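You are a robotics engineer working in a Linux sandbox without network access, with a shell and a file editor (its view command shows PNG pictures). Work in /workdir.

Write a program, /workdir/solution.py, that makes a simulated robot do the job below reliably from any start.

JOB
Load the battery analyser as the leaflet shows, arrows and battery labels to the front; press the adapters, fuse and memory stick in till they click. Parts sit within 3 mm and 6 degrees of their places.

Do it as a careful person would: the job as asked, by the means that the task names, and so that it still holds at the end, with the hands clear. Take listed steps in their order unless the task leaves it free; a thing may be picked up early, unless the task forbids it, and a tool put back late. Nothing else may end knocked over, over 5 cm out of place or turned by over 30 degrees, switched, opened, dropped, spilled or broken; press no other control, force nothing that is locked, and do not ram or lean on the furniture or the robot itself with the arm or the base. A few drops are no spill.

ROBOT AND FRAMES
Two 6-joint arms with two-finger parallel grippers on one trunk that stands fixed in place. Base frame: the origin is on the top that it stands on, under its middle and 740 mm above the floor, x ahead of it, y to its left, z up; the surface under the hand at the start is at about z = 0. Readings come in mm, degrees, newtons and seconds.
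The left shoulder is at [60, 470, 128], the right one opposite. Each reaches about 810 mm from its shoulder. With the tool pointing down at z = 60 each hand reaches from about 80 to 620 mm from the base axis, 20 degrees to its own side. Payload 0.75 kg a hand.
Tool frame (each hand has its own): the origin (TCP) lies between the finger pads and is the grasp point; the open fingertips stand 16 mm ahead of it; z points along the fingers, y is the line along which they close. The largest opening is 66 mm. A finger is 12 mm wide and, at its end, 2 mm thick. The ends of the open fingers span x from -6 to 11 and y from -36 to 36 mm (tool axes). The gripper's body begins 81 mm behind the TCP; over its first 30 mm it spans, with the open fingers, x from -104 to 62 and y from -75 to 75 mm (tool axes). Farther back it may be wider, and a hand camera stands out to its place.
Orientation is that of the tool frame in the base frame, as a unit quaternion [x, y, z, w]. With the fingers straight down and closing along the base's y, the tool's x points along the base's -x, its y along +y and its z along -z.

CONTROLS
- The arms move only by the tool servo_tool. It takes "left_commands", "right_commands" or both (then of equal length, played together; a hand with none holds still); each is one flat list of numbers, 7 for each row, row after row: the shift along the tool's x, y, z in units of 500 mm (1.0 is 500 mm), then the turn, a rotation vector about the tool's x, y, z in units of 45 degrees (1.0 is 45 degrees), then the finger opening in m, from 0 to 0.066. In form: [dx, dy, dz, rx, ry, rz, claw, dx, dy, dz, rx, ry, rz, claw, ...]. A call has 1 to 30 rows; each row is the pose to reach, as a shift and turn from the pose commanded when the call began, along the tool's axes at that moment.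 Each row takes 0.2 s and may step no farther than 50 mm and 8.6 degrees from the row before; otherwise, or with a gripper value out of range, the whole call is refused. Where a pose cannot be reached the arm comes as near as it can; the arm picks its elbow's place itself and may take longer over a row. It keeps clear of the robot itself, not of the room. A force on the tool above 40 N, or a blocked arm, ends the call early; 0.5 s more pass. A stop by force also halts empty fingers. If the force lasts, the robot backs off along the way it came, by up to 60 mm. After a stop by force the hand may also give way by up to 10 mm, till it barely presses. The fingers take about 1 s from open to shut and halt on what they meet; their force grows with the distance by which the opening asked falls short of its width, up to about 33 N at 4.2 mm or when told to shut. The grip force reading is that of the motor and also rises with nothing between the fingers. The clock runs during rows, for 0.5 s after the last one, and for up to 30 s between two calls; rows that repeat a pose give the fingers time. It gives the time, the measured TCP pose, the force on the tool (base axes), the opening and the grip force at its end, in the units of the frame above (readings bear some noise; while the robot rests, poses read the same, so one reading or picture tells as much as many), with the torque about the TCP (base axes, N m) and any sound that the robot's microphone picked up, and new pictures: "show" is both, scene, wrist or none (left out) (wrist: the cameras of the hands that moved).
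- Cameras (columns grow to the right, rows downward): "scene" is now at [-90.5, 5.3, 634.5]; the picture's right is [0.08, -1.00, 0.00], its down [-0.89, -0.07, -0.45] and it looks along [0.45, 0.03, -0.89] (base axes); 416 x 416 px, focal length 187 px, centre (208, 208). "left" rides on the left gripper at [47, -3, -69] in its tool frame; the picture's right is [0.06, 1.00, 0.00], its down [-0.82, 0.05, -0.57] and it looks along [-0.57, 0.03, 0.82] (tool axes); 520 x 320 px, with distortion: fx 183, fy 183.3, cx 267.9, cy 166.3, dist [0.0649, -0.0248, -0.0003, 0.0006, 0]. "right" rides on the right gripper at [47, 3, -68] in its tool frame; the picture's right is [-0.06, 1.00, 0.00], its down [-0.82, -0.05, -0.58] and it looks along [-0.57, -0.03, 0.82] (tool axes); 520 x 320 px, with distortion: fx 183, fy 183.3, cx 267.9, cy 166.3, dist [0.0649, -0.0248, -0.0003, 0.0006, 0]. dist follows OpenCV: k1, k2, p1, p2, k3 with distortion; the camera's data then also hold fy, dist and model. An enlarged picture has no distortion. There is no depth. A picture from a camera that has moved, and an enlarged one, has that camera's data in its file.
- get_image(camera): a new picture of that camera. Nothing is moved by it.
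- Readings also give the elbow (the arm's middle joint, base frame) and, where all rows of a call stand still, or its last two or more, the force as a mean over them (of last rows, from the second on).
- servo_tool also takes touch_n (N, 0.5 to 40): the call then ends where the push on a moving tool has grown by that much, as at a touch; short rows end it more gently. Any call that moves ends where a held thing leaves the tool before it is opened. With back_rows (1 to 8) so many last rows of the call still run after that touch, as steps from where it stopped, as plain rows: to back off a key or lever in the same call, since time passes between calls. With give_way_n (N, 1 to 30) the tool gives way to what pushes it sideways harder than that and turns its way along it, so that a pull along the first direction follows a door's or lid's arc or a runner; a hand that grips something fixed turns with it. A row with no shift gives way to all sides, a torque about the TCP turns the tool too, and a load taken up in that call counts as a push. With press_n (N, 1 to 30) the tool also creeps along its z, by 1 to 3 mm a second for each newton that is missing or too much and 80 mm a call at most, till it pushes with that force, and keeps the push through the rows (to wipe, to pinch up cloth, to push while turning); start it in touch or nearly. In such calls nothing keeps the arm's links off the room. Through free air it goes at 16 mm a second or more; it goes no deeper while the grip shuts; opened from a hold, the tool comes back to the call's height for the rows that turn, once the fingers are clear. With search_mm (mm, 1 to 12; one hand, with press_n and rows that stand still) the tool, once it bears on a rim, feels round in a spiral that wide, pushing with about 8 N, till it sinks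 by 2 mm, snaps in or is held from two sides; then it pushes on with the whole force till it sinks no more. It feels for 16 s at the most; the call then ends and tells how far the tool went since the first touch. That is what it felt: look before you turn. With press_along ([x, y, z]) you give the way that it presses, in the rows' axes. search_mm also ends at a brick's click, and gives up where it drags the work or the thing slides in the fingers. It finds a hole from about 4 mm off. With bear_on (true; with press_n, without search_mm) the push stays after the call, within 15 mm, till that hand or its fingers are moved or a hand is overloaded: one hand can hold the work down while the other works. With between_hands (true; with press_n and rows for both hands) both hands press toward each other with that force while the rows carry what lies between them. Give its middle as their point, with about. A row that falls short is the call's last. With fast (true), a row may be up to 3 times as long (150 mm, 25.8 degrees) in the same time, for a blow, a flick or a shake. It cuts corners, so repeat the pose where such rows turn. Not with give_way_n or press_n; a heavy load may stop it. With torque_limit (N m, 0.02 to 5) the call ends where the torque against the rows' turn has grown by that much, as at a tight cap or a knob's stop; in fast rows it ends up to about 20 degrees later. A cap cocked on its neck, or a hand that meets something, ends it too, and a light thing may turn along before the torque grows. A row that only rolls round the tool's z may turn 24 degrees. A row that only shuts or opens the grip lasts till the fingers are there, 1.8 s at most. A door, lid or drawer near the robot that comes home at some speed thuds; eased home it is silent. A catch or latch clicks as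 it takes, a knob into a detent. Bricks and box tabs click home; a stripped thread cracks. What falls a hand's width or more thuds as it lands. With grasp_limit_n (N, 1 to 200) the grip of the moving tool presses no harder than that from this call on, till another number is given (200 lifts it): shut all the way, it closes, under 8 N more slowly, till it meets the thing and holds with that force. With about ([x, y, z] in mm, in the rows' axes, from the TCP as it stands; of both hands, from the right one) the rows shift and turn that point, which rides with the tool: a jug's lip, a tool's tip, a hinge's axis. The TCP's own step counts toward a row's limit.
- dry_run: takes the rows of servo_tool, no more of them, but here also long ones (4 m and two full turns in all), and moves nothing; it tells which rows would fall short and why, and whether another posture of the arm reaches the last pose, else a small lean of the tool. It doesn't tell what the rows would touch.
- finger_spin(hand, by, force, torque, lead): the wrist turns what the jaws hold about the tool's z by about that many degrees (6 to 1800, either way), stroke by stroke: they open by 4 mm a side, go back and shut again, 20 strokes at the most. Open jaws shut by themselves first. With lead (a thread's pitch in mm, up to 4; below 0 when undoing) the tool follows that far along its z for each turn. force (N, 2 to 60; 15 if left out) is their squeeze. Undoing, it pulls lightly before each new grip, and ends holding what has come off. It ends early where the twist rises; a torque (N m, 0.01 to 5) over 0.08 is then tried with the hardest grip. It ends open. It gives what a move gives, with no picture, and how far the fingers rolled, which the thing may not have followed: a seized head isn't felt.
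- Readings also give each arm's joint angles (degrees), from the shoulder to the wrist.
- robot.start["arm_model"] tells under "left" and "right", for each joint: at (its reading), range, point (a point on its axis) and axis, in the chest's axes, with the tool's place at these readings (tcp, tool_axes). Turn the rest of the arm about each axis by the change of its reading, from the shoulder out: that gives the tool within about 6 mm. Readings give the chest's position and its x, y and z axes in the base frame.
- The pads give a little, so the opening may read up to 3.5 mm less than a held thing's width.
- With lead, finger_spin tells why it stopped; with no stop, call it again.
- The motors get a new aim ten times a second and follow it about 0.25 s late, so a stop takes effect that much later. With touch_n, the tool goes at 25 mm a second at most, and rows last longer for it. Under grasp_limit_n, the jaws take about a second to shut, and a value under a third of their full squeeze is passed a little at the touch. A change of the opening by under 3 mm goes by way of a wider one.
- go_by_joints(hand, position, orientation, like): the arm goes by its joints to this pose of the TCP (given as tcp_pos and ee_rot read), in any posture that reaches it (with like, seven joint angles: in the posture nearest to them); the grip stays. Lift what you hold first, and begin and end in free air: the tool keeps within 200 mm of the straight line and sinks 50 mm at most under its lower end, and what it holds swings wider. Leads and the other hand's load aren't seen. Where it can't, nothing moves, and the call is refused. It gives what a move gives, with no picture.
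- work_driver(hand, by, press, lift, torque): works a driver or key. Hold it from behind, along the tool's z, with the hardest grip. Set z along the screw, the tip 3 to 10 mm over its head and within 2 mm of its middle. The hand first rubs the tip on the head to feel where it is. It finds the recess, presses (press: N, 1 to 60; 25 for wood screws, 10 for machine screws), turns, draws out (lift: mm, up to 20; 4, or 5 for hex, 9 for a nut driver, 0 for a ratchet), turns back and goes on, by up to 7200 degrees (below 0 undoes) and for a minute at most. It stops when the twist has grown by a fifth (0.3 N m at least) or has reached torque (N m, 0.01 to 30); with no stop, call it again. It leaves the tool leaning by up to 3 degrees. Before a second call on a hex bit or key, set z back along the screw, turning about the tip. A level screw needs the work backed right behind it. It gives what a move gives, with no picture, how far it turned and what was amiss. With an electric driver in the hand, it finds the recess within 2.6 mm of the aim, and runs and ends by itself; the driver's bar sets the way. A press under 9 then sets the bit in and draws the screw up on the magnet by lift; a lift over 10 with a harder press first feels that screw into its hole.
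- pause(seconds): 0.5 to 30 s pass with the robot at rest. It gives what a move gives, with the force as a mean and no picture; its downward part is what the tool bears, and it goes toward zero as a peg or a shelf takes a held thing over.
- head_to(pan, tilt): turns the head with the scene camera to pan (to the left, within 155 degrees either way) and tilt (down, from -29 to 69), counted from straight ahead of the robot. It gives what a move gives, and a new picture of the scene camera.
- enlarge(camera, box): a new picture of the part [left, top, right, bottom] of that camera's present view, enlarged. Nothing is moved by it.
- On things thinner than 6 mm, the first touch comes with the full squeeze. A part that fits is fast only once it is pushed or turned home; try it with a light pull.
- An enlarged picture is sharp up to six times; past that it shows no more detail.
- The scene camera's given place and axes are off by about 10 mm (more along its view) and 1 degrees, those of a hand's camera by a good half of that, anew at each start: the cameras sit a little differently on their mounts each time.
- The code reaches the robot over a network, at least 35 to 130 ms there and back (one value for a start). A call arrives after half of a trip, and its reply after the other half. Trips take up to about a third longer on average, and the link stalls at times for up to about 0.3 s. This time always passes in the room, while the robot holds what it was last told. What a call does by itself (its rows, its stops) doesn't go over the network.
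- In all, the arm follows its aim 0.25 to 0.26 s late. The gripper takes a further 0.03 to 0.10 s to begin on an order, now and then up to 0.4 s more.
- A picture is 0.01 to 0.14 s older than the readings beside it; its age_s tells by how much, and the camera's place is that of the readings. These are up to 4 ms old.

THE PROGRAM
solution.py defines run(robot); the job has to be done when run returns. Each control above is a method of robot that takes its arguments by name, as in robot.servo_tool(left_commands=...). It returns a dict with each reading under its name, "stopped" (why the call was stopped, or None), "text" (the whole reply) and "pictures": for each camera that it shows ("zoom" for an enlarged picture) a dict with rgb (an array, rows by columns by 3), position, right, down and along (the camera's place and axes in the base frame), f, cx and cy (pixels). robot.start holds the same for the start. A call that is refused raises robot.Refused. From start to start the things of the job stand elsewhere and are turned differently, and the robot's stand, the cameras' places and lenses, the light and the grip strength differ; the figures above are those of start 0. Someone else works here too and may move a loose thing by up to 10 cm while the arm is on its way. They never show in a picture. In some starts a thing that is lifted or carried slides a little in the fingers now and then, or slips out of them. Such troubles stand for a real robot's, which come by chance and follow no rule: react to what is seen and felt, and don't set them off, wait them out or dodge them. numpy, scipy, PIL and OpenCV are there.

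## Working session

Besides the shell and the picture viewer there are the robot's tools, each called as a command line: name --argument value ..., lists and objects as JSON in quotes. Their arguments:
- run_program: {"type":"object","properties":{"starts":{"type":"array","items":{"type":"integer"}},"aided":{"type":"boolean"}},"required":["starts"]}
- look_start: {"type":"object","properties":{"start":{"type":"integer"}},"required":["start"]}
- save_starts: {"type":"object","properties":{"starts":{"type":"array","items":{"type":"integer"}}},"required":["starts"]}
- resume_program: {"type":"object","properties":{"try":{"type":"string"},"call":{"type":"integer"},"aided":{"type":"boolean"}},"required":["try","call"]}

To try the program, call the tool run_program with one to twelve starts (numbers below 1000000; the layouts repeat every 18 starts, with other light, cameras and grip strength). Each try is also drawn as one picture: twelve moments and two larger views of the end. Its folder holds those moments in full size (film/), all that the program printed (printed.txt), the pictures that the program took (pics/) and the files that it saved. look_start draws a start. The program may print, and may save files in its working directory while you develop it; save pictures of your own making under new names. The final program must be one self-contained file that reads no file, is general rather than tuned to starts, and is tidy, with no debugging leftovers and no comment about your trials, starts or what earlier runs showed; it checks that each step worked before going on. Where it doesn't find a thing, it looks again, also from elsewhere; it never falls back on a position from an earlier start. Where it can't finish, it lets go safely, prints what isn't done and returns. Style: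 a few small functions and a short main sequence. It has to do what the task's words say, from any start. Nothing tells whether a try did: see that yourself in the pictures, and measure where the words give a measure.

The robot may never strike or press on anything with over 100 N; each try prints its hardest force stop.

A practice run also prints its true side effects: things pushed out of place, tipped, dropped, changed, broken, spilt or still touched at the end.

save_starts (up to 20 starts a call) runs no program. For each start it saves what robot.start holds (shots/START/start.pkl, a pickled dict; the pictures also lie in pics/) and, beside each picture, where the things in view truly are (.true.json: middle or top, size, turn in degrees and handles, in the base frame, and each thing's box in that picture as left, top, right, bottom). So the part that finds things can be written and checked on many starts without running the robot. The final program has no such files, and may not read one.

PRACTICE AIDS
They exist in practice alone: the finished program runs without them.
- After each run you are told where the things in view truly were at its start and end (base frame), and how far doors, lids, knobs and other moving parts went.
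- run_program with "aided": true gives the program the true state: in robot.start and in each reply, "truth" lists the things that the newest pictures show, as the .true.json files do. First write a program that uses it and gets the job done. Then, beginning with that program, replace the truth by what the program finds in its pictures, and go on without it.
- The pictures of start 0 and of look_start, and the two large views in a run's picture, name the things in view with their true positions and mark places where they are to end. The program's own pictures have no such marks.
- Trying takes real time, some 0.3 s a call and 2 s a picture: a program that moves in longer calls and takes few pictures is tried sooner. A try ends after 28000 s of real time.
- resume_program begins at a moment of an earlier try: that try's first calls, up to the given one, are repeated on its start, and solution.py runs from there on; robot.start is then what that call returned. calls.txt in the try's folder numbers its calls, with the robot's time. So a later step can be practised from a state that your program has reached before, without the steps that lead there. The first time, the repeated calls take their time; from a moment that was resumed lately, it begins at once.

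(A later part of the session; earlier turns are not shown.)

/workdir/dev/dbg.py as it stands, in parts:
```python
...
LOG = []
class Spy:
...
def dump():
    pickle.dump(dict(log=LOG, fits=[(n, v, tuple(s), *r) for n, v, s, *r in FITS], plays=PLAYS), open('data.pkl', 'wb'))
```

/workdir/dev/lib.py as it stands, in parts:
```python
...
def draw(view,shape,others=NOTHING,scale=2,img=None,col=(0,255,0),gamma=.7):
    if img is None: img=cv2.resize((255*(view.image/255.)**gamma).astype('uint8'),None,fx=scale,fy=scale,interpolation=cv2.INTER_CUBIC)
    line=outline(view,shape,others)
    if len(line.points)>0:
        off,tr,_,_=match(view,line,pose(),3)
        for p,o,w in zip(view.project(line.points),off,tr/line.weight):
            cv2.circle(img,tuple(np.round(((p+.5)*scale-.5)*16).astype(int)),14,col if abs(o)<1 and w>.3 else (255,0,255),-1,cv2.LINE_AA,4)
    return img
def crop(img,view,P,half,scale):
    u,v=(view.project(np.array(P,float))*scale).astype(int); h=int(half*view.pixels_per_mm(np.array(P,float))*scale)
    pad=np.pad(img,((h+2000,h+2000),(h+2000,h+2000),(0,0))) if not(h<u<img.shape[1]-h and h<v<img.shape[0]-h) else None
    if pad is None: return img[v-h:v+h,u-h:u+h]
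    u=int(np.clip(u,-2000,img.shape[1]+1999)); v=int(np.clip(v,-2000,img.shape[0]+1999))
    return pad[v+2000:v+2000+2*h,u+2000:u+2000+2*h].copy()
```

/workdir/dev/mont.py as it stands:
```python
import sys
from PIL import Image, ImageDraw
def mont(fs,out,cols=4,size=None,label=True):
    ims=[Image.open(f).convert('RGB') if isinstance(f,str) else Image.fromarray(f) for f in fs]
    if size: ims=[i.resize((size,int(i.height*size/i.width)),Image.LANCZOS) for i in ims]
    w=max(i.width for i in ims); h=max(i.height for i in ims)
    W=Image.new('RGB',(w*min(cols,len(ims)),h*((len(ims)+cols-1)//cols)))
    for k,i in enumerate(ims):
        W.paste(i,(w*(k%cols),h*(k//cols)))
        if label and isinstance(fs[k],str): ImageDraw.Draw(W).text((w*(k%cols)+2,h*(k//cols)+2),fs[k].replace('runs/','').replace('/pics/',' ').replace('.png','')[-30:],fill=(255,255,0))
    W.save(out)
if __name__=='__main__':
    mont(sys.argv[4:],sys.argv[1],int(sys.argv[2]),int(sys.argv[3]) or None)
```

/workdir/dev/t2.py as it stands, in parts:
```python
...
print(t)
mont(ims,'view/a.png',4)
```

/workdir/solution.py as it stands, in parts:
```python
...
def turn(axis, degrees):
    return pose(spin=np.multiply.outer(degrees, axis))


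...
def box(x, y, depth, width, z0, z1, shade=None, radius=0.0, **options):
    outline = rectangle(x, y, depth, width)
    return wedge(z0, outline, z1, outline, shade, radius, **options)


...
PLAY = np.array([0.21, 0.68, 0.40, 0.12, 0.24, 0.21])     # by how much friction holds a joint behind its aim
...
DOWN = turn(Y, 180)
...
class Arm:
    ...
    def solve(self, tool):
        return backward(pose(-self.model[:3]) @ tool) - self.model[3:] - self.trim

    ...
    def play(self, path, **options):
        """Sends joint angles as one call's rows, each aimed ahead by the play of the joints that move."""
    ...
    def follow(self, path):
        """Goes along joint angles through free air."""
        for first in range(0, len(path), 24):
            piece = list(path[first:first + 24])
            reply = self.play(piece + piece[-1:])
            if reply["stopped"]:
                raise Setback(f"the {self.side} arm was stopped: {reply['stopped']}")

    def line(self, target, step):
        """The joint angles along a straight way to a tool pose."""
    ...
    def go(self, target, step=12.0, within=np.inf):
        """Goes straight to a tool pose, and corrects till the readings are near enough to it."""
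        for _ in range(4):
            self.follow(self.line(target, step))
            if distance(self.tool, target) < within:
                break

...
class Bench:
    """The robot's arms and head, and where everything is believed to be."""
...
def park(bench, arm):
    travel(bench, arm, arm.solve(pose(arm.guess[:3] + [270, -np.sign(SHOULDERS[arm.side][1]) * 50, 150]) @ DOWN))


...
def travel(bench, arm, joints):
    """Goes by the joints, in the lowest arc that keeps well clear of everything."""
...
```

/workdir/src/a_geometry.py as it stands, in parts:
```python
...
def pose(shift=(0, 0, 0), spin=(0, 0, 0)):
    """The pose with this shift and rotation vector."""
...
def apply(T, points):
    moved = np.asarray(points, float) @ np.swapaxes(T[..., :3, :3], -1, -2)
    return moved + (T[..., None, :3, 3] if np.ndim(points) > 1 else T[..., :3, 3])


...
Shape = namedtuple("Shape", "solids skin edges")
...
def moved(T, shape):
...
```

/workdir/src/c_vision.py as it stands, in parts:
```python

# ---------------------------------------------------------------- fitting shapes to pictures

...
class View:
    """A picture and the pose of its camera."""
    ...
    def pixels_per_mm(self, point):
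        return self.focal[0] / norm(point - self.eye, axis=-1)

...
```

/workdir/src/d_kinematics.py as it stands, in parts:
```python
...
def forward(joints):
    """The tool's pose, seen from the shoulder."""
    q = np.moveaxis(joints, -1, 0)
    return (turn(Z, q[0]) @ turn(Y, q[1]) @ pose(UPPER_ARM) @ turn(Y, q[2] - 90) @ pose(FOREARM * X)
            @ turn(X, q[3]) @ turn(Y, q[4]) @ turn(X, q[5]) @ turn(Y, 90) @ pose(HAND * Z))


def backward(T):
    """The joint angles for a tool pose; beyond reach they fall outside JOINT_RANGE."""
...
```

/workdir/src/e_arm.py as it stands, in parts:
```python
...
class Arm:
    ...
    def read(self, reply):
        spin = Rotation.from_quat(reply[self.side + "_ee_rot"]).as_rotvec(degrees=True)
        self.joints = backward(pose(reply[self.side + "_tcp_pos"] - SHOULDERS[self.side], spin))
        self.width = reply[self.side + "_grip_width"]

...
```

View /workdir/runs/008_start10/film.png

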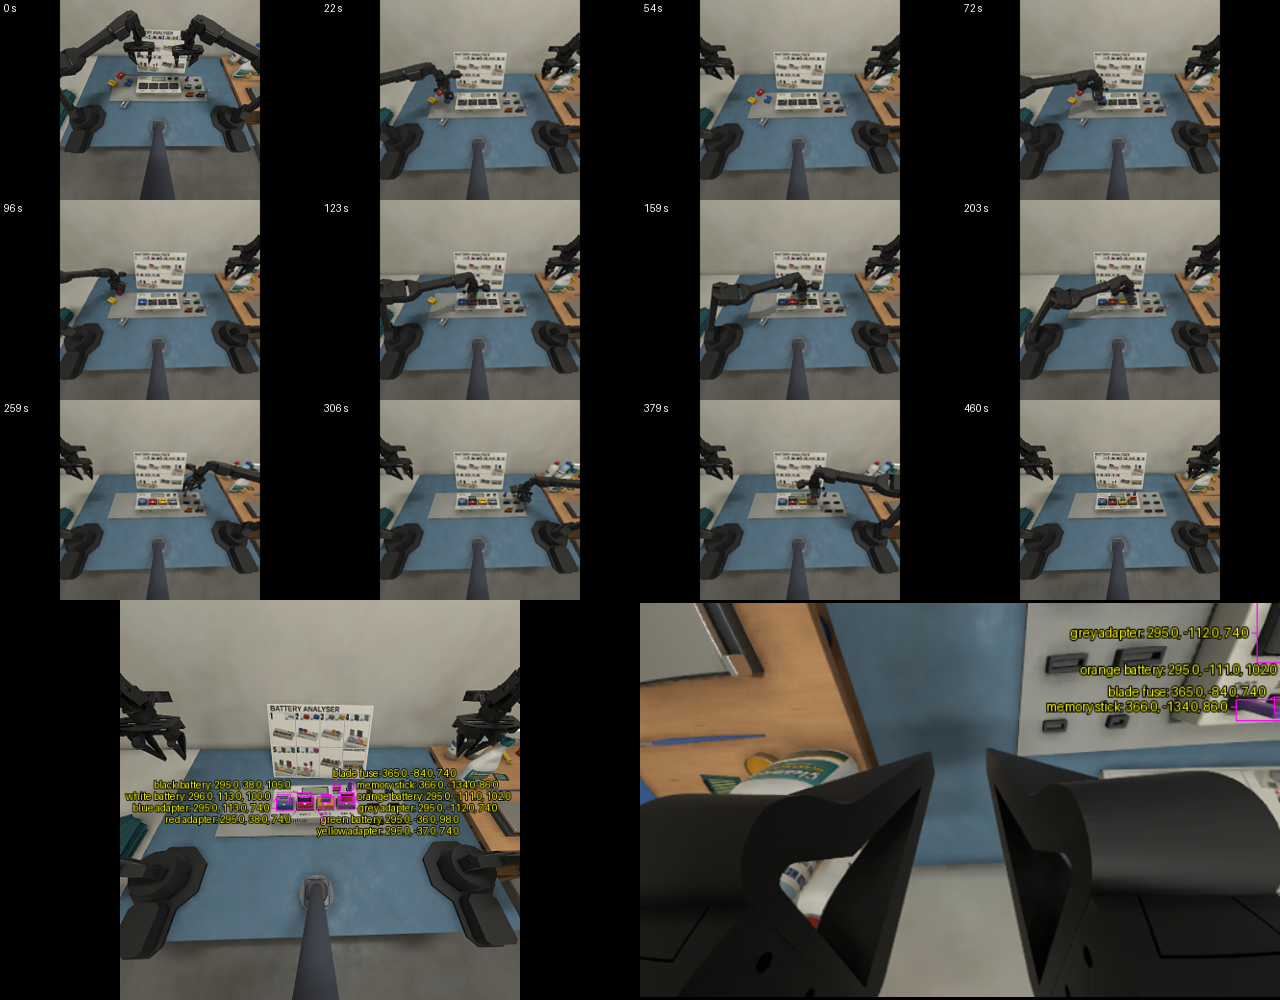

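```bash
cd /workdir; sed -e 's/np.float64//g; s/\["stopped in.*//; s/stopped in row.*as was asked.*/TOUCH/' runs/008_start10/printed.txt | head -150 | cut -c1-170
```

```text
#3 mount [(0.97)]
#6 mount [(0.94)]
#10 analyser [(0.92), (0.63)] [-314.35  -19.89    0.  ]
#20 calibrate left [(0.71), (0.97), (0.82), (0.86)] [-256.52  469.95  128.15    0.63   -0.32    0.09   -2.21   -0.02   -0.92] [ 49.86  -1.76 -69.52 -27.79 -26.35  83.51]
#30 calibrate right [(0.86), (0.95), (0.83), (0.85)] [-258.99 -474.07  127.61    0.72    0.04    0.02   -0.95   -1.5    -2.3 ] [ 42.9    7.89 -74.46 -26.26 -29.04  90.02]
#30 PLAN blue adapter left w 40.0 tool z [ 0. -0. -1.] x [-0.97  0.26 -0.  ] -> [-22.  112.5  60.5   0.    0.    0. ] z [ 0.  0. -1.] q [ -57.   17.   94.    2.   69. -14
 #32 look_at [(0.77), (0.85)] [  37.18  243.67   23.15   -0.09    0.23 -104.52] true [  38.  244.   22. -105.] tilt 0
   #35 go 3 [-0.09 -0.15 -0.36 -0.11 -0.1   0.08]
 #36 look_at [0.0, (0.86)] [  37.26  243.45   23.57   -0.02    0.17 -104.46] true [  38.  244.   22. -105.] tilt 0
   #38 go 2 [-0.17  0.39 -0.76  0.1   0.15  0.25]
 #43 in_hand [(0.87), (0.75)] [-21.92 113.63 106.01   1.    -0.3    0.22] true [-22. 114. 107.   0.] tilt 0
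   #47 go 4 [-0.33 -0.23 -0.8  -0.13  0.15 -0.  ]
 #49 in_hand [(0.9), (0.78)] [-22.47 112.34  88.3    0.3    0.35  -0.6 ] true [-23. 113.  89.  -1.] tilt 1
   #50 left {'touch_n': 10} F [-1.8, 4.0, -5.6] w 38.9 TOUCH
      part at [-22.07 112.56  65.05   0.16   0.01   0.1 ]
   #51 left {'press_n': 20} F [-2.5, 5.3, 20.8] w 38.9 None ['heard: snap']
      part at [-21.61 111.75  59.13  -0.47  -0.49   0.15]
 END [-16.97 112.23  68.47  -0.39  -0.74   0.82] true [-22. 112.  74.   0.] tilt 0
#54 PLAN red adapter left w 40.0 tool z [ 0. -0. -1.] x [-0.87  0.48 -0.  ] -> [-22.   37.5  60.5   0.    0.    0. ] z [-0. -0. -1.] q [-62.  30.  74.   1.  76.  29.]
 #56 look_at [0.0, (0.82)] [114.72 323.52  23.7    0.6   -0.8   61.27] true [115. 323.  22.  61.] tilt 0
   #59 go 3 [-0.17  0.1  -0.55 -0.1  -0.02  0.03]
 #60 look_at [0.0, (0.8)] [114.81 323.47  23.44   0.97  -1.02  61.37] true [115. 323.  22.  61.] tilt 0
   #61 go 1 [-0.28  0.07 -0.76  0.29  0.03  0.16]
 #66 in_hand [(0.85), (0.78)] [-23.25  38.44 105.22  -0.02  -0.15  -0.63] true [-23.  38. 105.  -1.] tilt 1
   #70 go 4 [-0.87 -0.37 -0.82 -0.16 -0.16 -0.09]
 #72 in_hand [(0.83), (0.81)] [-22.55  36.15  87.53   0.04  -1.11   0.06] true [-22.  36.  88.   0.] tilt 1
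   #76 go 4 [ 0.4  -0.87  1.37 -0.07 -0.07  0.04]
 #78 in_hand [(0.83), (0.83)] [-21.81  36.98  89.83  -0.07   0.78   0.01] true [-22.  37.  90.   0.] tilt 2
   #82 go 4 [ 1.3  -0.24  0.98 -0.47  0.04 -0.13]
 #84 in_hand [(0.81), (0.82)] [-20.59  36.79  90.1   -0.53  -0.72  -0.17] true [-21.  37.  91.   0.] tilt 1
   #88 go 4 [ 0.6   0.47 -1.04  0.19  0.17 -0.19]
 #90 in_hand [(0.8), (0.82)] [-21.37  38.34  87.8    0.07  -0.31  -0.14] true [-21.  38.  89.   0.] tilt 2
   #91 left {'touch_n': 10} F [-5.1, 9.3, -3.9] w 39.1 TOUCH
      part at [-21.43  38.01  67.61   0.32  -0.23  -0.11]
   #92 left {'press_n': 20} F [-2.1, 2.2, 23.4] w 39.0 None ['heard: snap']
      part at [-21.67  37.49  59.23  -0.72  -0.82  -0.32]
 END [-25.3   36.01  68.86  -0.6   -0.55   1.  ] true [-22.  37.  74.   0.] tilt 0
#95 PLAN yellow adapter left w 40.0 tool z [-0.09 -0.15 -0.98] x [ 0.51  0.84 -0.17] -> [-22.  -37.5  60.5   0.    0.    0. ] z [-0.   -0.17 -0.98] q [-64.  39.  58.  -2.
 #97 look_at [(0.64), (0.86)] [ 28.77 369.58  23.02  -0.17  -0.15 -30.46] true [ 28. 368.  22. -31.] tilt 0
   #100 go 3 [ 0.27 -0.44  0.19 -0.02 -0.14  0.11]
 #101 look_at [(0.74), (0.84)] [ 27.99 370.09  22.84   0.04  -0.44 -30.26] true [ 28. 368.  22. -31.] tilt 0
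   #102 go 1 [-0.12 -0.38 -0.89  0.09  0.24 -0.14]
 #107 in_hand [(0.88), (0.82)] [-24.51 -36.69 104.65   0.15  -0.36  -0.39] true [-24. -38. 104.   0.] tilt 0
   #111 go 4 [-1.58 -1.13  1.81 -0.33 -0.16  0.28]
 #113 in_hand [(0.88), (0.82)] [-23.19 -38.82  90.09  -0.41  -0.43   0.17] true [-23. -40.  90.   0.] tilt 0
   #117 go 4 [ 0.28  0.65 -0.31  0.23 -0.12  0.04]
 #119 in_hand [(0.87), (0.83)] [-21.97 -37.02  87.98   0.04   0.03  -0.01] true [-22. -38.  88.   0.] tilt 1
   #120 go 1 [-0.28 -0.05 -0.33  0.28  0.12  0.04]
 #122 in_hand [(0.88), (0.81)] [-22.16 -37.21  88.87   0.27   0.02   0.13] true [-22. -38.  89.   0.] tilt 1
   #123 left {'touch_n': 10} F [-5.8, 13.8, -4.4] w 38.8 TOUCH
      part at [-21.9  -37.14  66.97   0.43  -0.01  -0.06]
   #124 left {'press_n': 20} F [-1.1, 3.3, 24.0] w 38.8 None ['heard: snap']
      part at [-22.02 -37.1   59.65  -0.77  -0.58   0.2 ]
 END [-16.14 -37.69  70.31  -1.44  -0.61   0.32] true [-22. -38.  74.   0.] tilt 0
#127 PLAN grey adapter left w 40.0 tool z [-0.3   0.17 -0.94] x [-0.82  0.46  0.34] -> [ -22.  -112.5   60.5    0.     0.     0. ] z [ 0.   -0.34 -0.94] q [ -66.   48.   
 #129 look_at [0.0, (0.82)] [-150.41  239.35   17.18    2.67   -3.87 -118.24] true [-150.  239.   18. -119.] tilt 7
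   #130 go 1 [-0.83 -0.02  0.52 -0.19 -0.08  0.23]
 #131 look_at [0.0, (0.78)] [-150.21  239.3    17.26    4.09   -6.44 -118.55] true [-150.  239.   18. -119.] tilt 7
   #135 go 4 [-0.84 -0.58  0.67 -0.1  -0.21 -0.07]
 #141 in_hand [(0.85), (0.86)] [ -23.23 -113.65   97.76    0.03    2.08    0.63] true [ -24. -114.   98.    1.] tilt 4
   #145 go 4 [-0.93  0.65 -0.76  0.36  0.    0.11]
 #147 in_hand [(0.91), (0.83)] [ -23.38 -111.65   88.6    -0.38    0.56   -0.1 ] true [ -23. -112.   89.    0.] tilt 2
   #151 go 4 [-0.43 -0.19  0.12  0.04  0.12 -0.32]
 #153 in_hand [(0.9), (0.84)] [ -22.64 -112.96   88.73    0.72    0.3     0.05] true [ -23. -113.   89.    0.] tilt 2
   #154 left {'touch_n': 10} F [11.0, -23.5, 4.0] w 39.6 TOUCH
      part at [ -21.84 -112.54   66.96    0.55    0.34    0.36]
   #155 left {'press_n': 20} F [-2.3, 8.0, 22.5] w 39.5 None ['heard: snap']
      part at [ -22.03 -112.88   59.58   -1.58   -0.55    0.26]
 END [ -15.7  -114.43   70.78   -2.41   -0.81    0.73] true [ -22. -112.   74.    0.] tilt 0
#158 PLAN white battery right w 6.0 tool z [-0.    0.42 -0.91] x [0.   0.91 0.42] -> [-22.  112.5  70.5   0.    0.    0. ] z [-0.    0.42 -0.91] q [ 64.  43.  47.  12.  6
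 #162 look_at [(0.77), (0.79)] [   1.18 -235.09   35.78    0.23    0.24   -0.08] true [   0. -234.   36.    0.] tilt 0
   #165 go 3 [ 0.01 -0.22  0.08 -0.22 -0.06  0.12]
 #166 look_at [(0.78), (0.87)] [   0.41 -234.99   35.99    0.42    1.44   -0.22] true [   0. -234.   36.    0.] tilt 0
   #168 go 2 [-0.11  0.55 -0.62 -0.13  0.1   0.04]
 #173 in_hand [(0.8), (0.74)] [-20.83 113.74 135.9    0.09  -1.27   0.62] true [-21. 115. 137.   0.] tilt 1
   #177 go 4 [ 0.45  0.74 -0.58 -0.14  0.08  0.09]
 #179 in_hand [(0.78), (0.7)] [-21.65 112.98 121.17   0.12   0.48  -0.11] true [-22. 114. 122.  -1.] tilt 1
   #180 right {'touch_n': 10} F [3.9, 7.6, 3.3] w 4.9 TOUCH
      part at [-20.45 112.59  85.2    1.48  -0.32  -0.14]
   #181 right {'press_n': 5} F [3.6, 6.8, 13.9] w 4.9 None []
      part at [-20.28 112.67  84.98   1.72  -0.77   0.02]
 END [-20.39 111.87 108.1    1.79  -1.02  -0.01] true [-21. 113. 100.   0.] tilt 0
#184 PLAN black battery right w 6.0 tool z [ 0.    0.26 -0.97] x [-0.   -0.97 -0.26] -> [-22.   37.5  70.5   0.    0.    0. ] z [ 0.    0.26 -0.97] q [ 62.  33.  59.   8.
 #187 look_at [(0.86), (0.8)] [ -75.54 -319.88   40.95   -0.22   -0.02    0.73] true [ -75. -319.   41.    0.] tilt 0
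   #191 go 4 [ 1.06  0.02 -0.76 -0.17 -0.02 -0.21]
 #192 look_at [(0.92), (0.73)] [ -75.23 -320.59   40.73   -0.09    0.59    0.09] true [ -75. -319.   41.    0.] tilt 0
   #195 go 3 [ 0.3  -0.01 -0.35  0.13 -0.19  0.04]
 #200 in_hand [(0.86), (0.79)] [-19.1   33.68 140.13  -3.16  -1.17  -0.05] true [-17.  35. 138.   0.] tilt 3
   #204 go 4 [-0.52 -0.02 -2.   -0.25  0.21  0.04]
 #206 in_hand [(0.95), (0.76)] [-21.65  38.57 124.04   0.86  -0.25   0.25] true [-20.  40. 122.   0.] tilt 1
   #210 go 4 [ 0.63  0.44 -0.48  0.32  0.05 -0.06]
 #212 in_hand [(0.88), (0.78)] [-21.81  37.81 125.73   0.11   0.29  -0.04] true [-20.  39. 124.   0.] tilt 2
   #213 right {'touch_n': 10} F [4.8, 6.9, 1.9] w 4.8 TOUCH
      part at [-21.8   37.53  88.82  -0.07   0.3   -0.1 ]
   #214 right {'press_n': 5} F [5.7, 10.3, 8.7] w 4.8 None []
      part at [-22.19  38.11  87.85   0.67   0.01   0.04]
 END [-22.05  38.33 118.56   0.9   -0.08   0.04] true [-22.  37. 105.   0.] tilt 0
#217 PLAN green battery right w 6.0 tool z [ 0.    0.09 -1.  ] x [-0.   -1.   -0.09] -> [-22.  -37.5  70.5   0.    0.    0. ] z [ 0.    0.09 -1.  ] q [ 60.  27.  70.   4.
 #219 look_at [(0.82), (0.85)] [   0.24 -320.72   34.87    0.11   -0.32    0.06] true [   0. -320.   35.    0.] tilt 0
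   #221 go 2 [-0.03  0.27 -0.19  0.03 -0.05 -0.18]
 #222 look_at [(0.88), (0.71)] [  -5.97 -320.65   34.86   -0.03    0.31    0.11] true [   0. -320.   35.    0.] tilt 0
   #226 go 4 [-0.49 -0.04  0.75  0.04 -0.07  0.03]
 #231 in_hand [(0.92), (0.77)] [-22.76 -37.73 135.52  -1.56  -1.57  -0.29] true [-21. -38. 134.   0.] tilt 1
   #232 go 1 [-0.06 -0.01  0.19 -0.22 -0.06 -0.1 ]
 #234 in_hand [(0.93), (0.75)] [-22.45 -38.91 118.2    0.39  -1.06   0.3 ] true [-21. -39. 118.   0.] tilt 1
   #238 go 4 [ 0.01  0.95  1.09  0.23 -0.07 -0.22]
 #240 in_hand [(0.92), (0.74)] [-22.17 -35.76 121.21   0.49  -0.36   0.29] true [-20. -36. 122.   0.] tilt 3
   #244 go 4 [ 0.55  1.83  0.91  0.33 -0.19  0.12]
 #246 in_hand [(0.91), (0.78)] [-21.15 -35.49 120.33   0.57   0.3    0.21] true [-19. -35. 122.  -1.] tilt 3
   #250 go 4 [-0.67 -1.02 -2.08 -0.22  0.32  0.07]
 #252 in_hand [(0.93), (0.77)] [-22.99 -38.56 120.61   0.08   0.15  -0.31] true [-21. -38. 119.  -1.] tilt 3
   #253 right {'touch_n': 10} F [-1.7, -1.7, -1.5] w 4.4 TOUCH
      part at [-22.66 -37.65  73.49   0.15  -0.11   0.41]
   #254 right {'press_n': 5} F [1.3, 1.7, 11.9] w 4.4 None []
      part at [-22.53 -37.6   73.31   0.31  -0.27   0.33]
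 END [-22.89 -37.42  95.98   0.23  -0.02   0.36] true [-22. -38.  98.   0.] tilt 0
#257 PLAN orange battery right w 6.0 tool z [ 0.  0. -1.] x [-0. -1. -0.] -> [ -22.  -112.5   70.5    0.     0.     0. ] z [ 0.  0. -1.] q [ 55.  17.  85.   3.  80. -32.]
 #259 look_at [(0.88), (0.85)] [ -75.29 -235.     38.74    0.06   -0.83   -0.04] true [ -75. -235.   39.    0.] tilt 0
   #263 go 4 [ 0.03 -0.43 -0.52  0.18 -0.21  0.08]
 #264 look_at [(0.87), (0.78)] [ -75.72 -235.41   38.14   -0.09   -0.04   -0.01] true [ -75. -235.   39.    0.] tilt 0
   #265 go 1 [-0.26  0.07 -0.7  -0.12 -0.3  -0.02]
 #270 in_hand [(0.9), (0.74)] [ -22.15 -112.8   145.51    0.46   -0.5     0.04] true [ -21. -113.  145.    0.] tilt 0
   #274 go 4 [ 0.25 -0.7  -0.34 -0.17  0.17  0.1 ]
 #276 in_hand [(0.94), (0.75)] [ -21.75 -113.75  123.41    0.58    0.52    0.56] true [ -21. -114.  123.    0.] tilt 1
   #280 go 4 [-0.62  0.11 -0.45  0.03  0.14  0.24]
 #282 in_hand [(0.95), (0.76)] [ -22.78 -112.33  123.89   -0.38    0.21    0.3 ] true [ -22. -112.  123.   -1.] tilt 2
   #286 go 4 [-0.09 -0.64 -0.1   0.01 -0.04 -0.02]
 #288 in_hand [(0.94), (0.76)] [ -22.09 -113.08  124.05    0.08   -0.01   -0.14] true [ -21. -113.  123.   -1.] tilt 1
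   #289 right {'touch_n': 10} F [0.7, 1.7, 1.2] w 4.6 TOUCH
      part at [ -22.02 -111.82   72.98    0.33    0.07    0.33]
   #290 right {'press_n': 5} F [2.2, 3.3, 11.2] w 4.6 None []
      part at [ -21.85 -111.86   72.89    0.49   -0.1     0.25]
 END [ -22.13 -112.88  101.57    0.41    0.15    0.25] true [ -22. -113.  102.    0.] tilt 0
#293 PLAN blade fuse right w 9.0 tool z [-0.  0. -1.] x [ 0.81 -0.59 -0.  ] -> [ 48. -85.  60.   0.   0. 180.] z [ 0.  0. -1.] q [ 51.  31.  71.   1.  80. -36.]
 #295 look_at [(0.96), (0.91)] [ -32.69 -392.65   14.07    0.09    0.65 -126.5 ] true [ -33. -393.   14. -126.] tilt 0
   #299 go 4 [ 0.04  0.81  1.39 -0.06 -0.45  0.2 ]
 #300 look_at [(0.94), (0.9)] [ -32.68 -392.82   14.62   -0.45    0.26 -126.36] true [ -33. -393.   14. -126.] tilt 0
   #304 go 4 [-0.01  0.84  0.7  -0.06 -0.27  0.23]
 #309 in_hand [(0.83), (0.56)] [  49.22  -86.16  104.39   -1.11   -2.88 -179.69] true [ 50. -86. 105. 180.] tilt 1
   #313 go 4 [-0.72  0.36  1.56  0.08 -0.15  0.2 ]
 #315 in_hand [(0.84), (0.71)] [  47.22  -85.3    90.79    0.3     2.06 -179.25] true [ 48. -85.  91. 180.] tilt 1
   #319 go 4 [-0.91  0.24 -2.7  -0.04 -0.05  0.1 ]
 #321 in_hand [(0.79), (0.76)] [  46.87  -84.82   86.64    0.83    0.31 -179.68] true [ 48. -84.  87. 179.] tilt 1
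   #325 go 4 [-0.09  0.52  0.81 -0.11 -0.04 -0.03]
 #327 in_hand [(0.83), (0.72)] [  48.06  -84.67   89.88   -0.43    0.55 -179.82] true [ 49. -84.  90. 179.] tilt 1
   #331 go 4 [-1.39  0.25 -0.81 -0.13  0.14  0.02]
 #333 in_hand [(0.82), (0.74)] [ 46.62 -84.59  87.99  -0.35   0.15 179.95] true [ 47. -84.  88. 179.] tilt 1
   #334 right {'touch_n': 10} F [3.8, 5.0, 1.8] w 7.8 TOUCH
      part at [ 47.6  -85.73  68.28   0.17   0.39 179.95]
   #335 right {'press_n': 20} F [-2.6, -4.3, 23.1] w 7.8 None ['heard: snap']
```

```bash
cd /workdir; cat > dev/t3.py <<'E'
exec(open('/workdir/dev/lib.py').read())
D=pickle.load(open(sys.argv[1]+'/data.pkl','rb')); LOG=D['log']
cmd={}
lo,hi=int(sys.argv[2]),int(sys.argv[3])
for n,side,q0,lag0,path,o,q1,stop in D['plays']:
    name,kw,r=LOG[n-1]
    rows=np.array(kw[side+'_commands']).reshape(-1,7)[:,:6]*[500,500,500,45,45,45]
    if side not in cmd: cmd[side]=forward(q0)
    c0=backward(cmd[side]); cmd[side]=cmd[side]@pose(rows[-1,:3],rows[-1,3:]); c1=backward(cmd[side])
    if lo<=n<=hi: print(n,side[0],len(path),'want',path[-1]-q0,'got',q1-q0,'dcmd',c1-c0,'lag',c1-q1,r[side+'_force'],list(o))
    if o: cmd[side]=forward(q1)
E
python3 dev/t3.py runs/008_start10 11 49 | cut -c1-260; python3 dev/t3.py runs/008_start10 160 179 | cut -c1-260
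```

```text
11 l 12 want [-42.95  14.7   -2.15   0.69 -12.43 -42.85] got [-43.05  14.66  -1.47   1.06 -12.78 -42.86] dcmd [-42.65  15.76  -2.51   0.61 -12.41 -42.67] lag [-0.26  0.94 -0.89  0.24 -0.02 -0.37] [-6.0, 7.3, -3.1] []
13 l 14 want [ -0.53   4.4    2.23  -9.98 -19.62 -65.53] got [ -0.7    4.8    1.72  -9.48 -19.35 -65.88] dcmd [ -0.58   4.37   3.    -9.93 -19.94 -65.53] lag [-0.13  0.51  0.39 -0.21 -0.61 -0.02] [-0.5, 1.1, 3.4] []
15 l 25 want [  2.31  -5.26   4.86   4.29   5.25 135.02] got [  2.31  -5.41   5.2    4.48   4.83 134.58] dcmd [  2.53  -6.24   4.89   4.54   5.72 135.05] lag [ 0.09 -0.32  0.07 -0.15  0.28  0.44] [8.2, -8.5, 1.8] []
16 l 2 want [ 0.09 -0.07 -0.14 -0.01  0.64  6.07] got [ 0.1  -0.02 -0.06 -0.07  0.79  6.36] dcmd [ 0.1  -0.22 -0.6  -0.01  0.61  6.05] lag [ 0.09 -0.52 -0.47 -0.08  0.1   0.13] [-0.8, -0.6, -6.0] []
18 l 7 want [ -2.     0.26   0.47 -13.68 -16.03  24.2 ] got [ -2.01   0.58   0.76 -13.77 -16.07  24.77] dcmd [ -2.41   1.66   1.32 -13.86 -16.32  24.51] lag [-0.32  0.57  0.09 -0.17 -0.14 -0.12] [0.8, -0.2, 2.0] []
20 l 23 want [ 37.55 -12.47  -7.84  21.4   42.35 -61.61] got [ 38.1  -12.55  -7.44  20.56  42.21 -61.14] dcmd [ 37.83 -13.48  -8.37  21.73  42.77 -61.74] lag [-0.59 -0.35 -0.84  1.01  0.41 -0.72] [0.6, -0.4, -6.9] []
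21 r 14 want [ 46.63  20.6   -9.91  -0.65 -11.05  46.54] got [ 46.72  21.21 -10.01  -0.52 -10.91  46.39] dcmd [ 46.29  21.95 -10.13  -0.47 -11.37  46.29] lag [ 0.31  0.33 -0.15 -0.6  -0.41  0.54] [-5.6, -8.1, -3.2] []
23 r 15 want [ -1.88  -0.49   6.92  10.01 -17.66  68.92] got [ -1.85  -0.17   7.19   9.29 -17.76  69.16] dcmd [ -2.24  -1.24   7.59  10.18 -17.69  68.91] lag [-0.08 -0.74  0.25  0.3  -0.34  0.29] [5.7, 8.2, 1.4] []
25 r 25 want [  -4.14   -6.72    6.9    -1.59    3.48 -137.97] got [  -4.11   -6.84    7.36   -1.42    3.25 -137.57] dcmd [  -4.08   -6.68    7.22   -1.82    3.86 -138.11] lag [-0.05 -0.59  0.11 -0.1   0.27 -0.26] [6.6, 8.1, 1.4] []
26 r 2 want [-0.2  -0.16 -0.18 -0.24  0.38 -6.15] got [-0.25 -0.39 -0.07 -0.29  0.39 -6.48] dcmd [-0.18 -0.28 -0.51 -0.23  0.35 -6.13] lag [ 0.02 -0.48 -0.33 -0.04  0.23  0.09] [3.7, 5.2, -2.0] []
28 r 7 want [  0.55   1.2   -0.56  15.01 -15.   -25.79] got [  0.67   1.34  -0.32  14.96 -15.15 -25.98] dcmd [  0.92   2.34  -0.52  15.21 -15.47 -26.12] lag [ 0.27  0.52 -0.53  0.21 -0.09 -0.05] [-3.6, -5.8, -0.9] []
30 r 24 want [-44.4  -14.46  -5.19 -21.8   41.73  54.28] got [-45.06 -14.66  -4.94 -20.95  41.63  53.54] dcmd [-44.75 -15.66  -5.07 -22.    42.03  54.49] lag [ 0.58 -0.48 -0.66 -0.84  0.31  0.9 ] [0.4, 1.0, -5.0] []
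31 l 13 want [-23.04  23.04  11.41   0.14 -34.49  -7.48] got [-22.65  23.32  11.53   0.64 -34.55  -7.71] dcmd [-22.31  24.38  12.49   0.16 -34.97  -7.3 ] lag [-0.24  0.7   0.12  0.53 -0.   -0.31] [1.3, -1.3, 4.6] []
33 l 3 want [-0.46  1.71  1.72 -0.5  -3.71 -0.4 ] got [-0.44  2.25  1.44 -0.07 -3.21 -0.66] dcmd [-0.4   1.99  1.85 -0.46 -3.78 -0.65] lag [-0.21  0.44  0.53  0.13 -0.57 -0.3 ] [0.2, -1.7, 4.8] []
34 l 2 want [-0.02 -0.54  0.28 -0.43 -0.5   0.26] got [ 0.02 -0.12  0.36 -0.49 -0.63  0.36] dcmd [-0.01 -1.37  0.25 -0.41 -0.49  0.42] lag [-0.23 -0.8   0.43  0.22 -0.43 -0.24] [8.9, -5.8, -1.3] []
35 l 2 want [-0.03 -0.42 -0.07  0.07  0.13 -0.1 ] got [-0.05 -0.46  0.07  0.03 -0.12 -0.17] dcmd [-0.02 -0.35 -0.79  0.24  0.48 -0.42] lag [-0.2  -0.69 -0.43  0.43  0.17 -0.49] [1.6, -1.1, -6.1] []
37 l 5 want [-0.04  2.19  1.55  0.09 -3.66 -0.07] got [ 0.08  2.34  1.54 -0.12 -3.59  0.02] dcmd [-0.02  3.51  2.38  0.09 -4.16 -0.15] lag [-0.29  0.48  0.4   0.63 -0.4  -0.66] [0.2, -0.1, 4.9] []
38 l 2 want [-0.11 -0.15  0.01  0.21 -0.08 -0.09] got [-0.07 -0.03  0.    0.19 -0.01 -0.29] dcmd [-0.1  -1.36  0.02  0.2  -0.05 -0.07] lag [-0.32 -0.85  0.42  0.64 -0.45 -0.44] [7.5, -5.1, -3.3] []
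39 l 3 want [0. 0. 0. 0. 0. 0.] got [ 0.01 -0.04 -0.01  0.07 -0.05  0.08] dcmd [0. 0. 0. 0. 0. 0.] lag [-0.33 -0.82  0.43  0.58 -0.4  -0.52] [8.3, -5.3, -0.6] []
40 l 7 want [ 0.   -3.83 -3.3  -0.01  7.13  0.01] got [-0.17 -3.97 -3.15  0.08  6.99 -0.07] dcmd [-0.05 -3.82 -4.1  -0.04  7.57  0.04] lag [-0.21 -0.67 -0.52  0.46  0.19 -0.42] [0.2, -1.8, -6.5] []
41 l 22 want [ -18.94    5.71  -17.49   -0.15   11.69 -123.31] got [ -19.21    5.96  -17.52    0.32   11.68 -123.96] dcmd [ -19.1     7.06  -17.46   -0.12   11.69 -123.45] lag [-0.1   0.43 -0.45  0.02  0.19  0.09] [-6.2, 10.8, -3.5] []
44 l 4 want [ 0.32  0.64  2.48 -0.83 -3.8   0.75] got [ 0.14  0.77  2.52 -0.56 -3.88  0.32] dcmd [ 0.47  0.9   3.24 -0.81 -4.28  0.72] lag [ 0.24  0.56  0.27 -0.23 -0.21  0.5 ] [0.9, -2.0, 4.3] []
45 l 2 want [ 0.18 -0.13 -0.04 -0.27  0.09  0.43] got [ 0.12  0.03 -0.06 -0.14  0.11  0.74] dcmd [ 0.16 -1.36 -0.79 -0.26  0.48  0.41] lag [ 0.28 -0.82 -0.46 -0.35  0.15  0.17] [2.6, -4.1, -5.4] []
46 l 2 want [ 0.06 -0.15  0.02 -0.12 -0.02 -0.31] got [ 0.2  -0.2   0.19 -0.31 -0.29 -0.03] dcmd [ 0.04 -0.09  0.8  -0.11 -0.48 -0.42] lag [ 0.12 -0.71  0.14 -0.15 -0.04 -0.21] [2.5, -5.2, -3.4] []
47 l 2 want [-0.14  0.05 -0.17  0.18  0.26 -0.28] got [-0.1   0.08 -0.06 -0.02  0.1  -0.17] dcmd [-0.42  1.36 -0.81  0.24  0.48 -0.26] lag [-0.2   0.57 -0.6   0.11  0.35 -0.3 ] [-5.4, 9.0, -2.6] []
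160 l 6 want [  8.93 -10.53   8.14   1.92   5.88  25.99] got [  9.72 -11.15   8.48   1.63   5.87  26.84] dcmd [  9.73 -10.54   8.13   1.83   5.92  26.85] lag [ 0.46 -0.51 -3.01  0.45  2.85  0.51] [6.3, -2.2, 1.8] []
161 r 21 want [ 19.8    8.97  29.02  27.74 -46.07  93.85] got [ 19.52   9.72  29.12  27.33 -46.23  93.93] dcmd [ 19.2   10.27  29.93  27.8  -46.81  93.8 ] lag [ 0.26  0.07  0.15 -0.37 -0.27  0.77] [3.2, 0.1, 3.5] []
163 r 3 want [ 2.01  1.86  1.58  1.86 -5.24 -1.44] got [ 1.9   2.42  1.67  1.71 -5.1  -1.09] dcmd [ 1.95  2.63  1.68  1.81 -5.39 -1.75] lag [ 0.31  0.27  0.16 -0.27 -0.56  0.11] [1.7, 0.2, 4.4] []
164 r 2 want [ 0.11 -0.56 -0.09  0.15 -0.14 -0.34] got [ 0.29 -0.36 -0.31  0.39 -0.24 -0.8 ] dcmd [ 0.1  -1.36 -0.79  0.13 -0.12 -0.32] lag [ 0.12 -0.72 -0.33 -0.54 -0.44  0.59] [3.6, 2.7, -5.1] []
165 r 2 want [-0.18 -0.19  0.22 -0.25  0.1   0.45] got [-0.1  -0.2   0.13 -0.59  0.18  0.66] dcmd [-0.42 -0.13  0.8  -0.23  0.48  0.43] lag [-0.2  -0.65  0.34 -0.18 -0.14  0.36] [6.5, 4.6, -1.1] []
167 r 5 want [ 1.    3.73  0.4   2.71 -3.04 -1.81] got [ 1.21  4.18  0.51  2.73 -3.33 -2.06] dcmd [ 1.4   5.09  0.34  2.7  -3.43 -2.03] lag [-0.01  0.26  0.17 -0.22 -0.24  0.38] [0.3, 0.6, 3.7] []
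168 r 2 want [-0.21 -0.45 -0.11 -0.02  0.29  0.25] got [-0.08 -0.28 -0.22 -0.15  0.31  0.45] dcmd [-0.41 -1.36 -0.79 -0.24  0.47  0.42] lag [-0.34 -0.82 -0.41 -0.31 -0.07  0.36] [0.3, 1.0, -8.0] []
169 r 3 want [0. 0. 0. 0. 0. 0.] got [-0.01 -0.26 -0.04 -0.1   0.01  0.12] dcmd [-0. -0.  0.  0.  0. -0.] lag [-0.33 -0.56 -0.37 -0.21 -0.08  0.24] [2.9, 1.8, 0.2] []
170 r 7 want [ 0.   -4.51 -3.75 -3.66  7.1   5.58] got [-0.23 -4.39 -3.84 -3.62  7.22  5.74] dcmd [ 0.04 -4.71 -3.87 -3.89  7.12  5.91] lag [-0.07 -0.88 -0.4  -0.48 -0.18  0.41] [0.3, 1.6, -6.2] []
171 r 19 want [ 35.93  47.34 -85.21 -18.15  23.26  50.66] got [ 36.03  47.97 -85.15 -18.72  23.46  50.77] dcmd [ 36.03  49.18 -85.77 -18.3   23.84  50.61] lag [-0.06  0.33 -1.03 -0.07  0.2   0.25] [-9.1, -20.2, -6.2] []
174 r 4 want [-0.27 -0.41  3.48  1.07 -2.48  0.01] got [-0.22  0.06  3.24  0.59 -2.13  0.2 ] dcmd [-0.59 -1.19  4.4   1.06 -2.8   0.01] lag [-0.43 -0.92  0.13  0.4  -0.47  0.07] [3.9, 12.2, 1.8] []
175 r 2 want [-0.05 -0.47  0.24  0.48 -0.35 -0.19] got [-0.13 -0.    0.45  0.64 -0.63 -0.31] dcmd [-0.03 -0.41  0.22  0.47 -0.33 -0.32] lag [-0.33 -1.32 -0.11  0.24 -0.17  0.05] [9.6, 20.8, 3.6] []
176 r 3 want [ 0.08 -0.47 -0.21 -0.16  0.28  0.12] got [ 0.13 -0.08 -0.99 -0.07  0.87  0.51] dcmd [ 0.42 -0.41 -0.79 -0.25  0.47  0.42] lag [-0.04 -1.65  0.1   0.05 -0.56 -0.03] [-0.2, -1.7, -5.8] []
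177 r 2 want [-0.05 -0.38  0.78 -0.09 -0.58 -0.39] got [-0.07  0.11 -0.05 -0.06 -0.08 -0.41] dcmd [-0.42 -0.32  0.82 -0.06 -0.57 -0.42] lag [-0.39 -2.08  0.96  0.05 -1.05 -0.04] [11.4, 23.9, 3.4] []
```

```bash
cd /workdir; cat > dev/show.py <<'E'
exec(open('/workdir/dev/lib.py').read())
# show.py run n1 n2 ... : crops of the part fits made at these calls
D=pickle.load(open(sys.argv[1]+'/data.pkl','rb')); LOG=D['log']; ims=[]
def pic(n):
    P=LOG[n-1][2]['pictures']; return P.get('zoom') or list(P.values())[0]
for n,vs,shape,T0,T,q,others,pivot,sigma in D['fits']:
    shape=Shape(*shape)
    if str(n) in sys.argv[2:] and len(shape.solids)<5:
        for k,cam in vs:
            v=View(pic(k),cam); c=apply(T,shape.skin[:,:3]).mean(0); half=np.ptp(shape.skin[:,:3],axis=0).max()*.75
            sc=max(1,int(round(200/(half*v.pixels_per_mm(c)))))
            im=draw(v,moved(T,shape),others,scale=sc)
            im=cv2.resize(crop(im,v,c,half,sc),(400,400)); cv2.putText(im,f'{n} q{q:.2f}',(5,15),0,.5,(255,255,0)); ims.append(im)
mont(ims,'view/a.png',4)
E
python3 dev/show.py runs/008_start10 179 212 252 288 222 192 354 333 153
```

```text
(no output)
```

View /workdir/view/a.png

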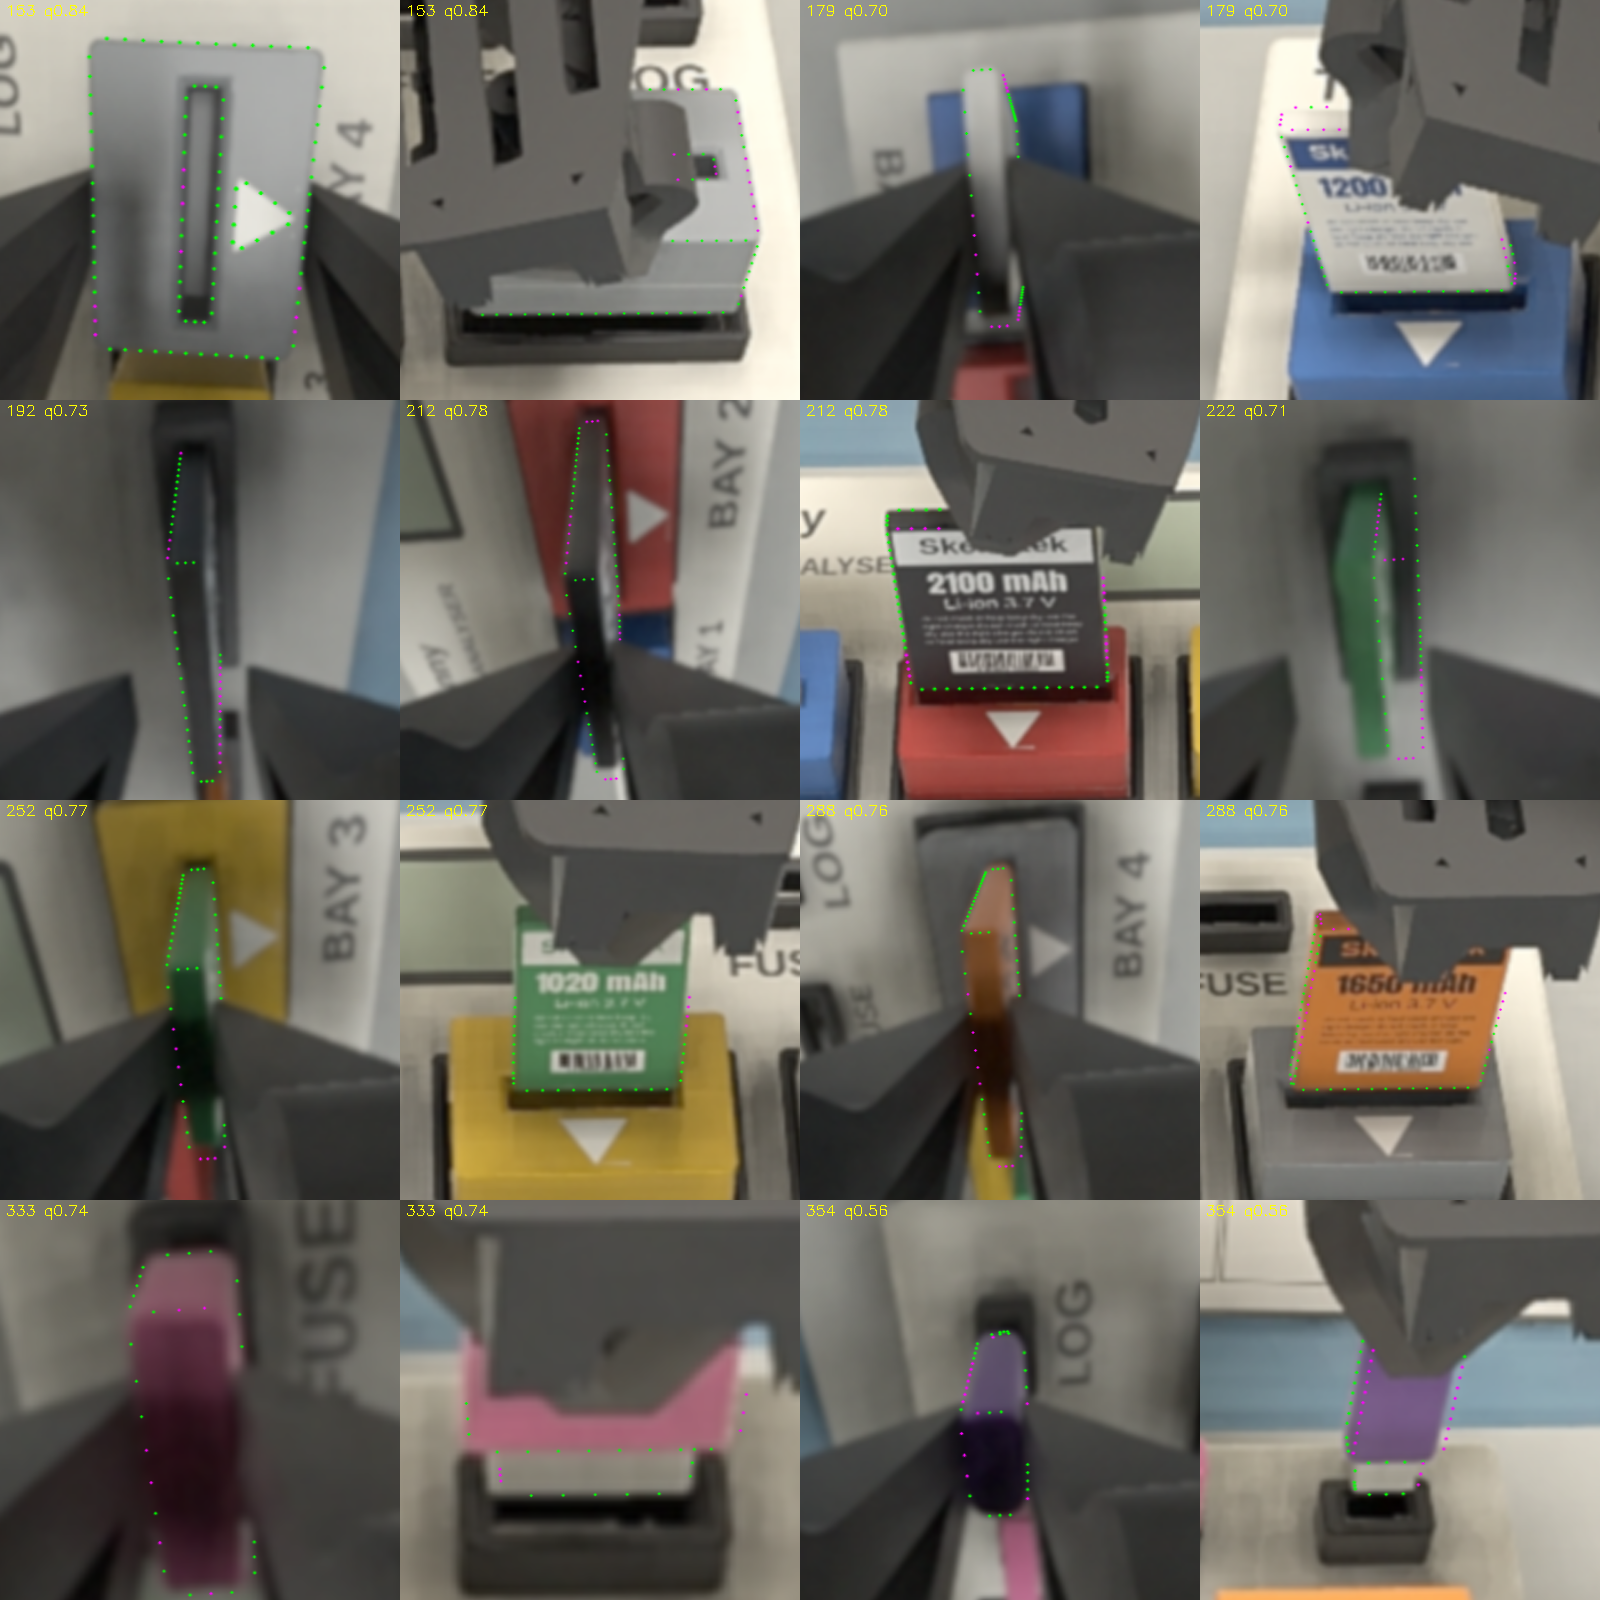

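```bash
cd /workdir; cat > dev/run_exp2.py <<'E'
def run(robot):
    global SPY
    SPY = robot = Spy(robot)
    rng = np.random.default_rng(0)
    bench = Bench(robot); bench.furniture = box(300, 0, 600, 800, 0, 150).solids
    for arm in bench.arms: park(bench, arm)
    arm = bench.arms[1]
    RUN = np.array([.5, 1.5, 1.0, .6, .8, .6])
    for name, T0 in (('near', pose((240, -320, 130)) @ turn(Z, 90) @ DOWN), ('mid', pose((295, -112, 160)) @ turn(Z, 90) @ DOWN), ('far', pose((295, 112, 160)) @ turn(X, 25) @ turn(Z, 90) @ DOWN)):
        travel(bench, arm, arm.solve(pose(25 * Z) @ T0))
        for mode, prof, k in (('fast', (1, 1, .5, 0, 0), 1), ('slow', (1, 1, .6, .35, .2, .1, .04, 0, 0), 1), ('small', (1, 1, .6, .3, .1, 0, 0), .5)):
            E = []; E2 = []
            for i in range(9):
                T = pose(rng.normal(0, 1.2, 3)) @ T0 @ pose(spin=rng.normal(0, .5, 3))
                goal = arm.solve(T); sense = np.where(arm.solve(pose(-10 * Z) @ T) < goal, -1, 1)
                arm.play([goal - sense * RUN * k * s for s in prof]); arm.lag = sense * PLAY
                E.append(np.r_[(arm.tool - T)[:3, 3], arm.joints - goal])
                if i % 3 == 2:
                    T2 = pose(-7 * Z) @ arm.tool
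                    arm.follow(arm.line(T2, 2.0)); arm.lag = sense * PLAY; E2.append((arm.tool - T2)[:3, 3])
            E = np.array(E); print(name, mode, 'first', E[0, :3], 'rms', np.sqrt((E[1:] ** 2).mean(0)), 'desc', np.array(E2).ravel())
        print(goal, sense)
        arm.go(pose(40 * Z) @ T0)
    dump()
E
cat src/[a-y]_*.py dev/dbg.py dev/run_exp2.py > solution.py
```

```text
(no output)
```

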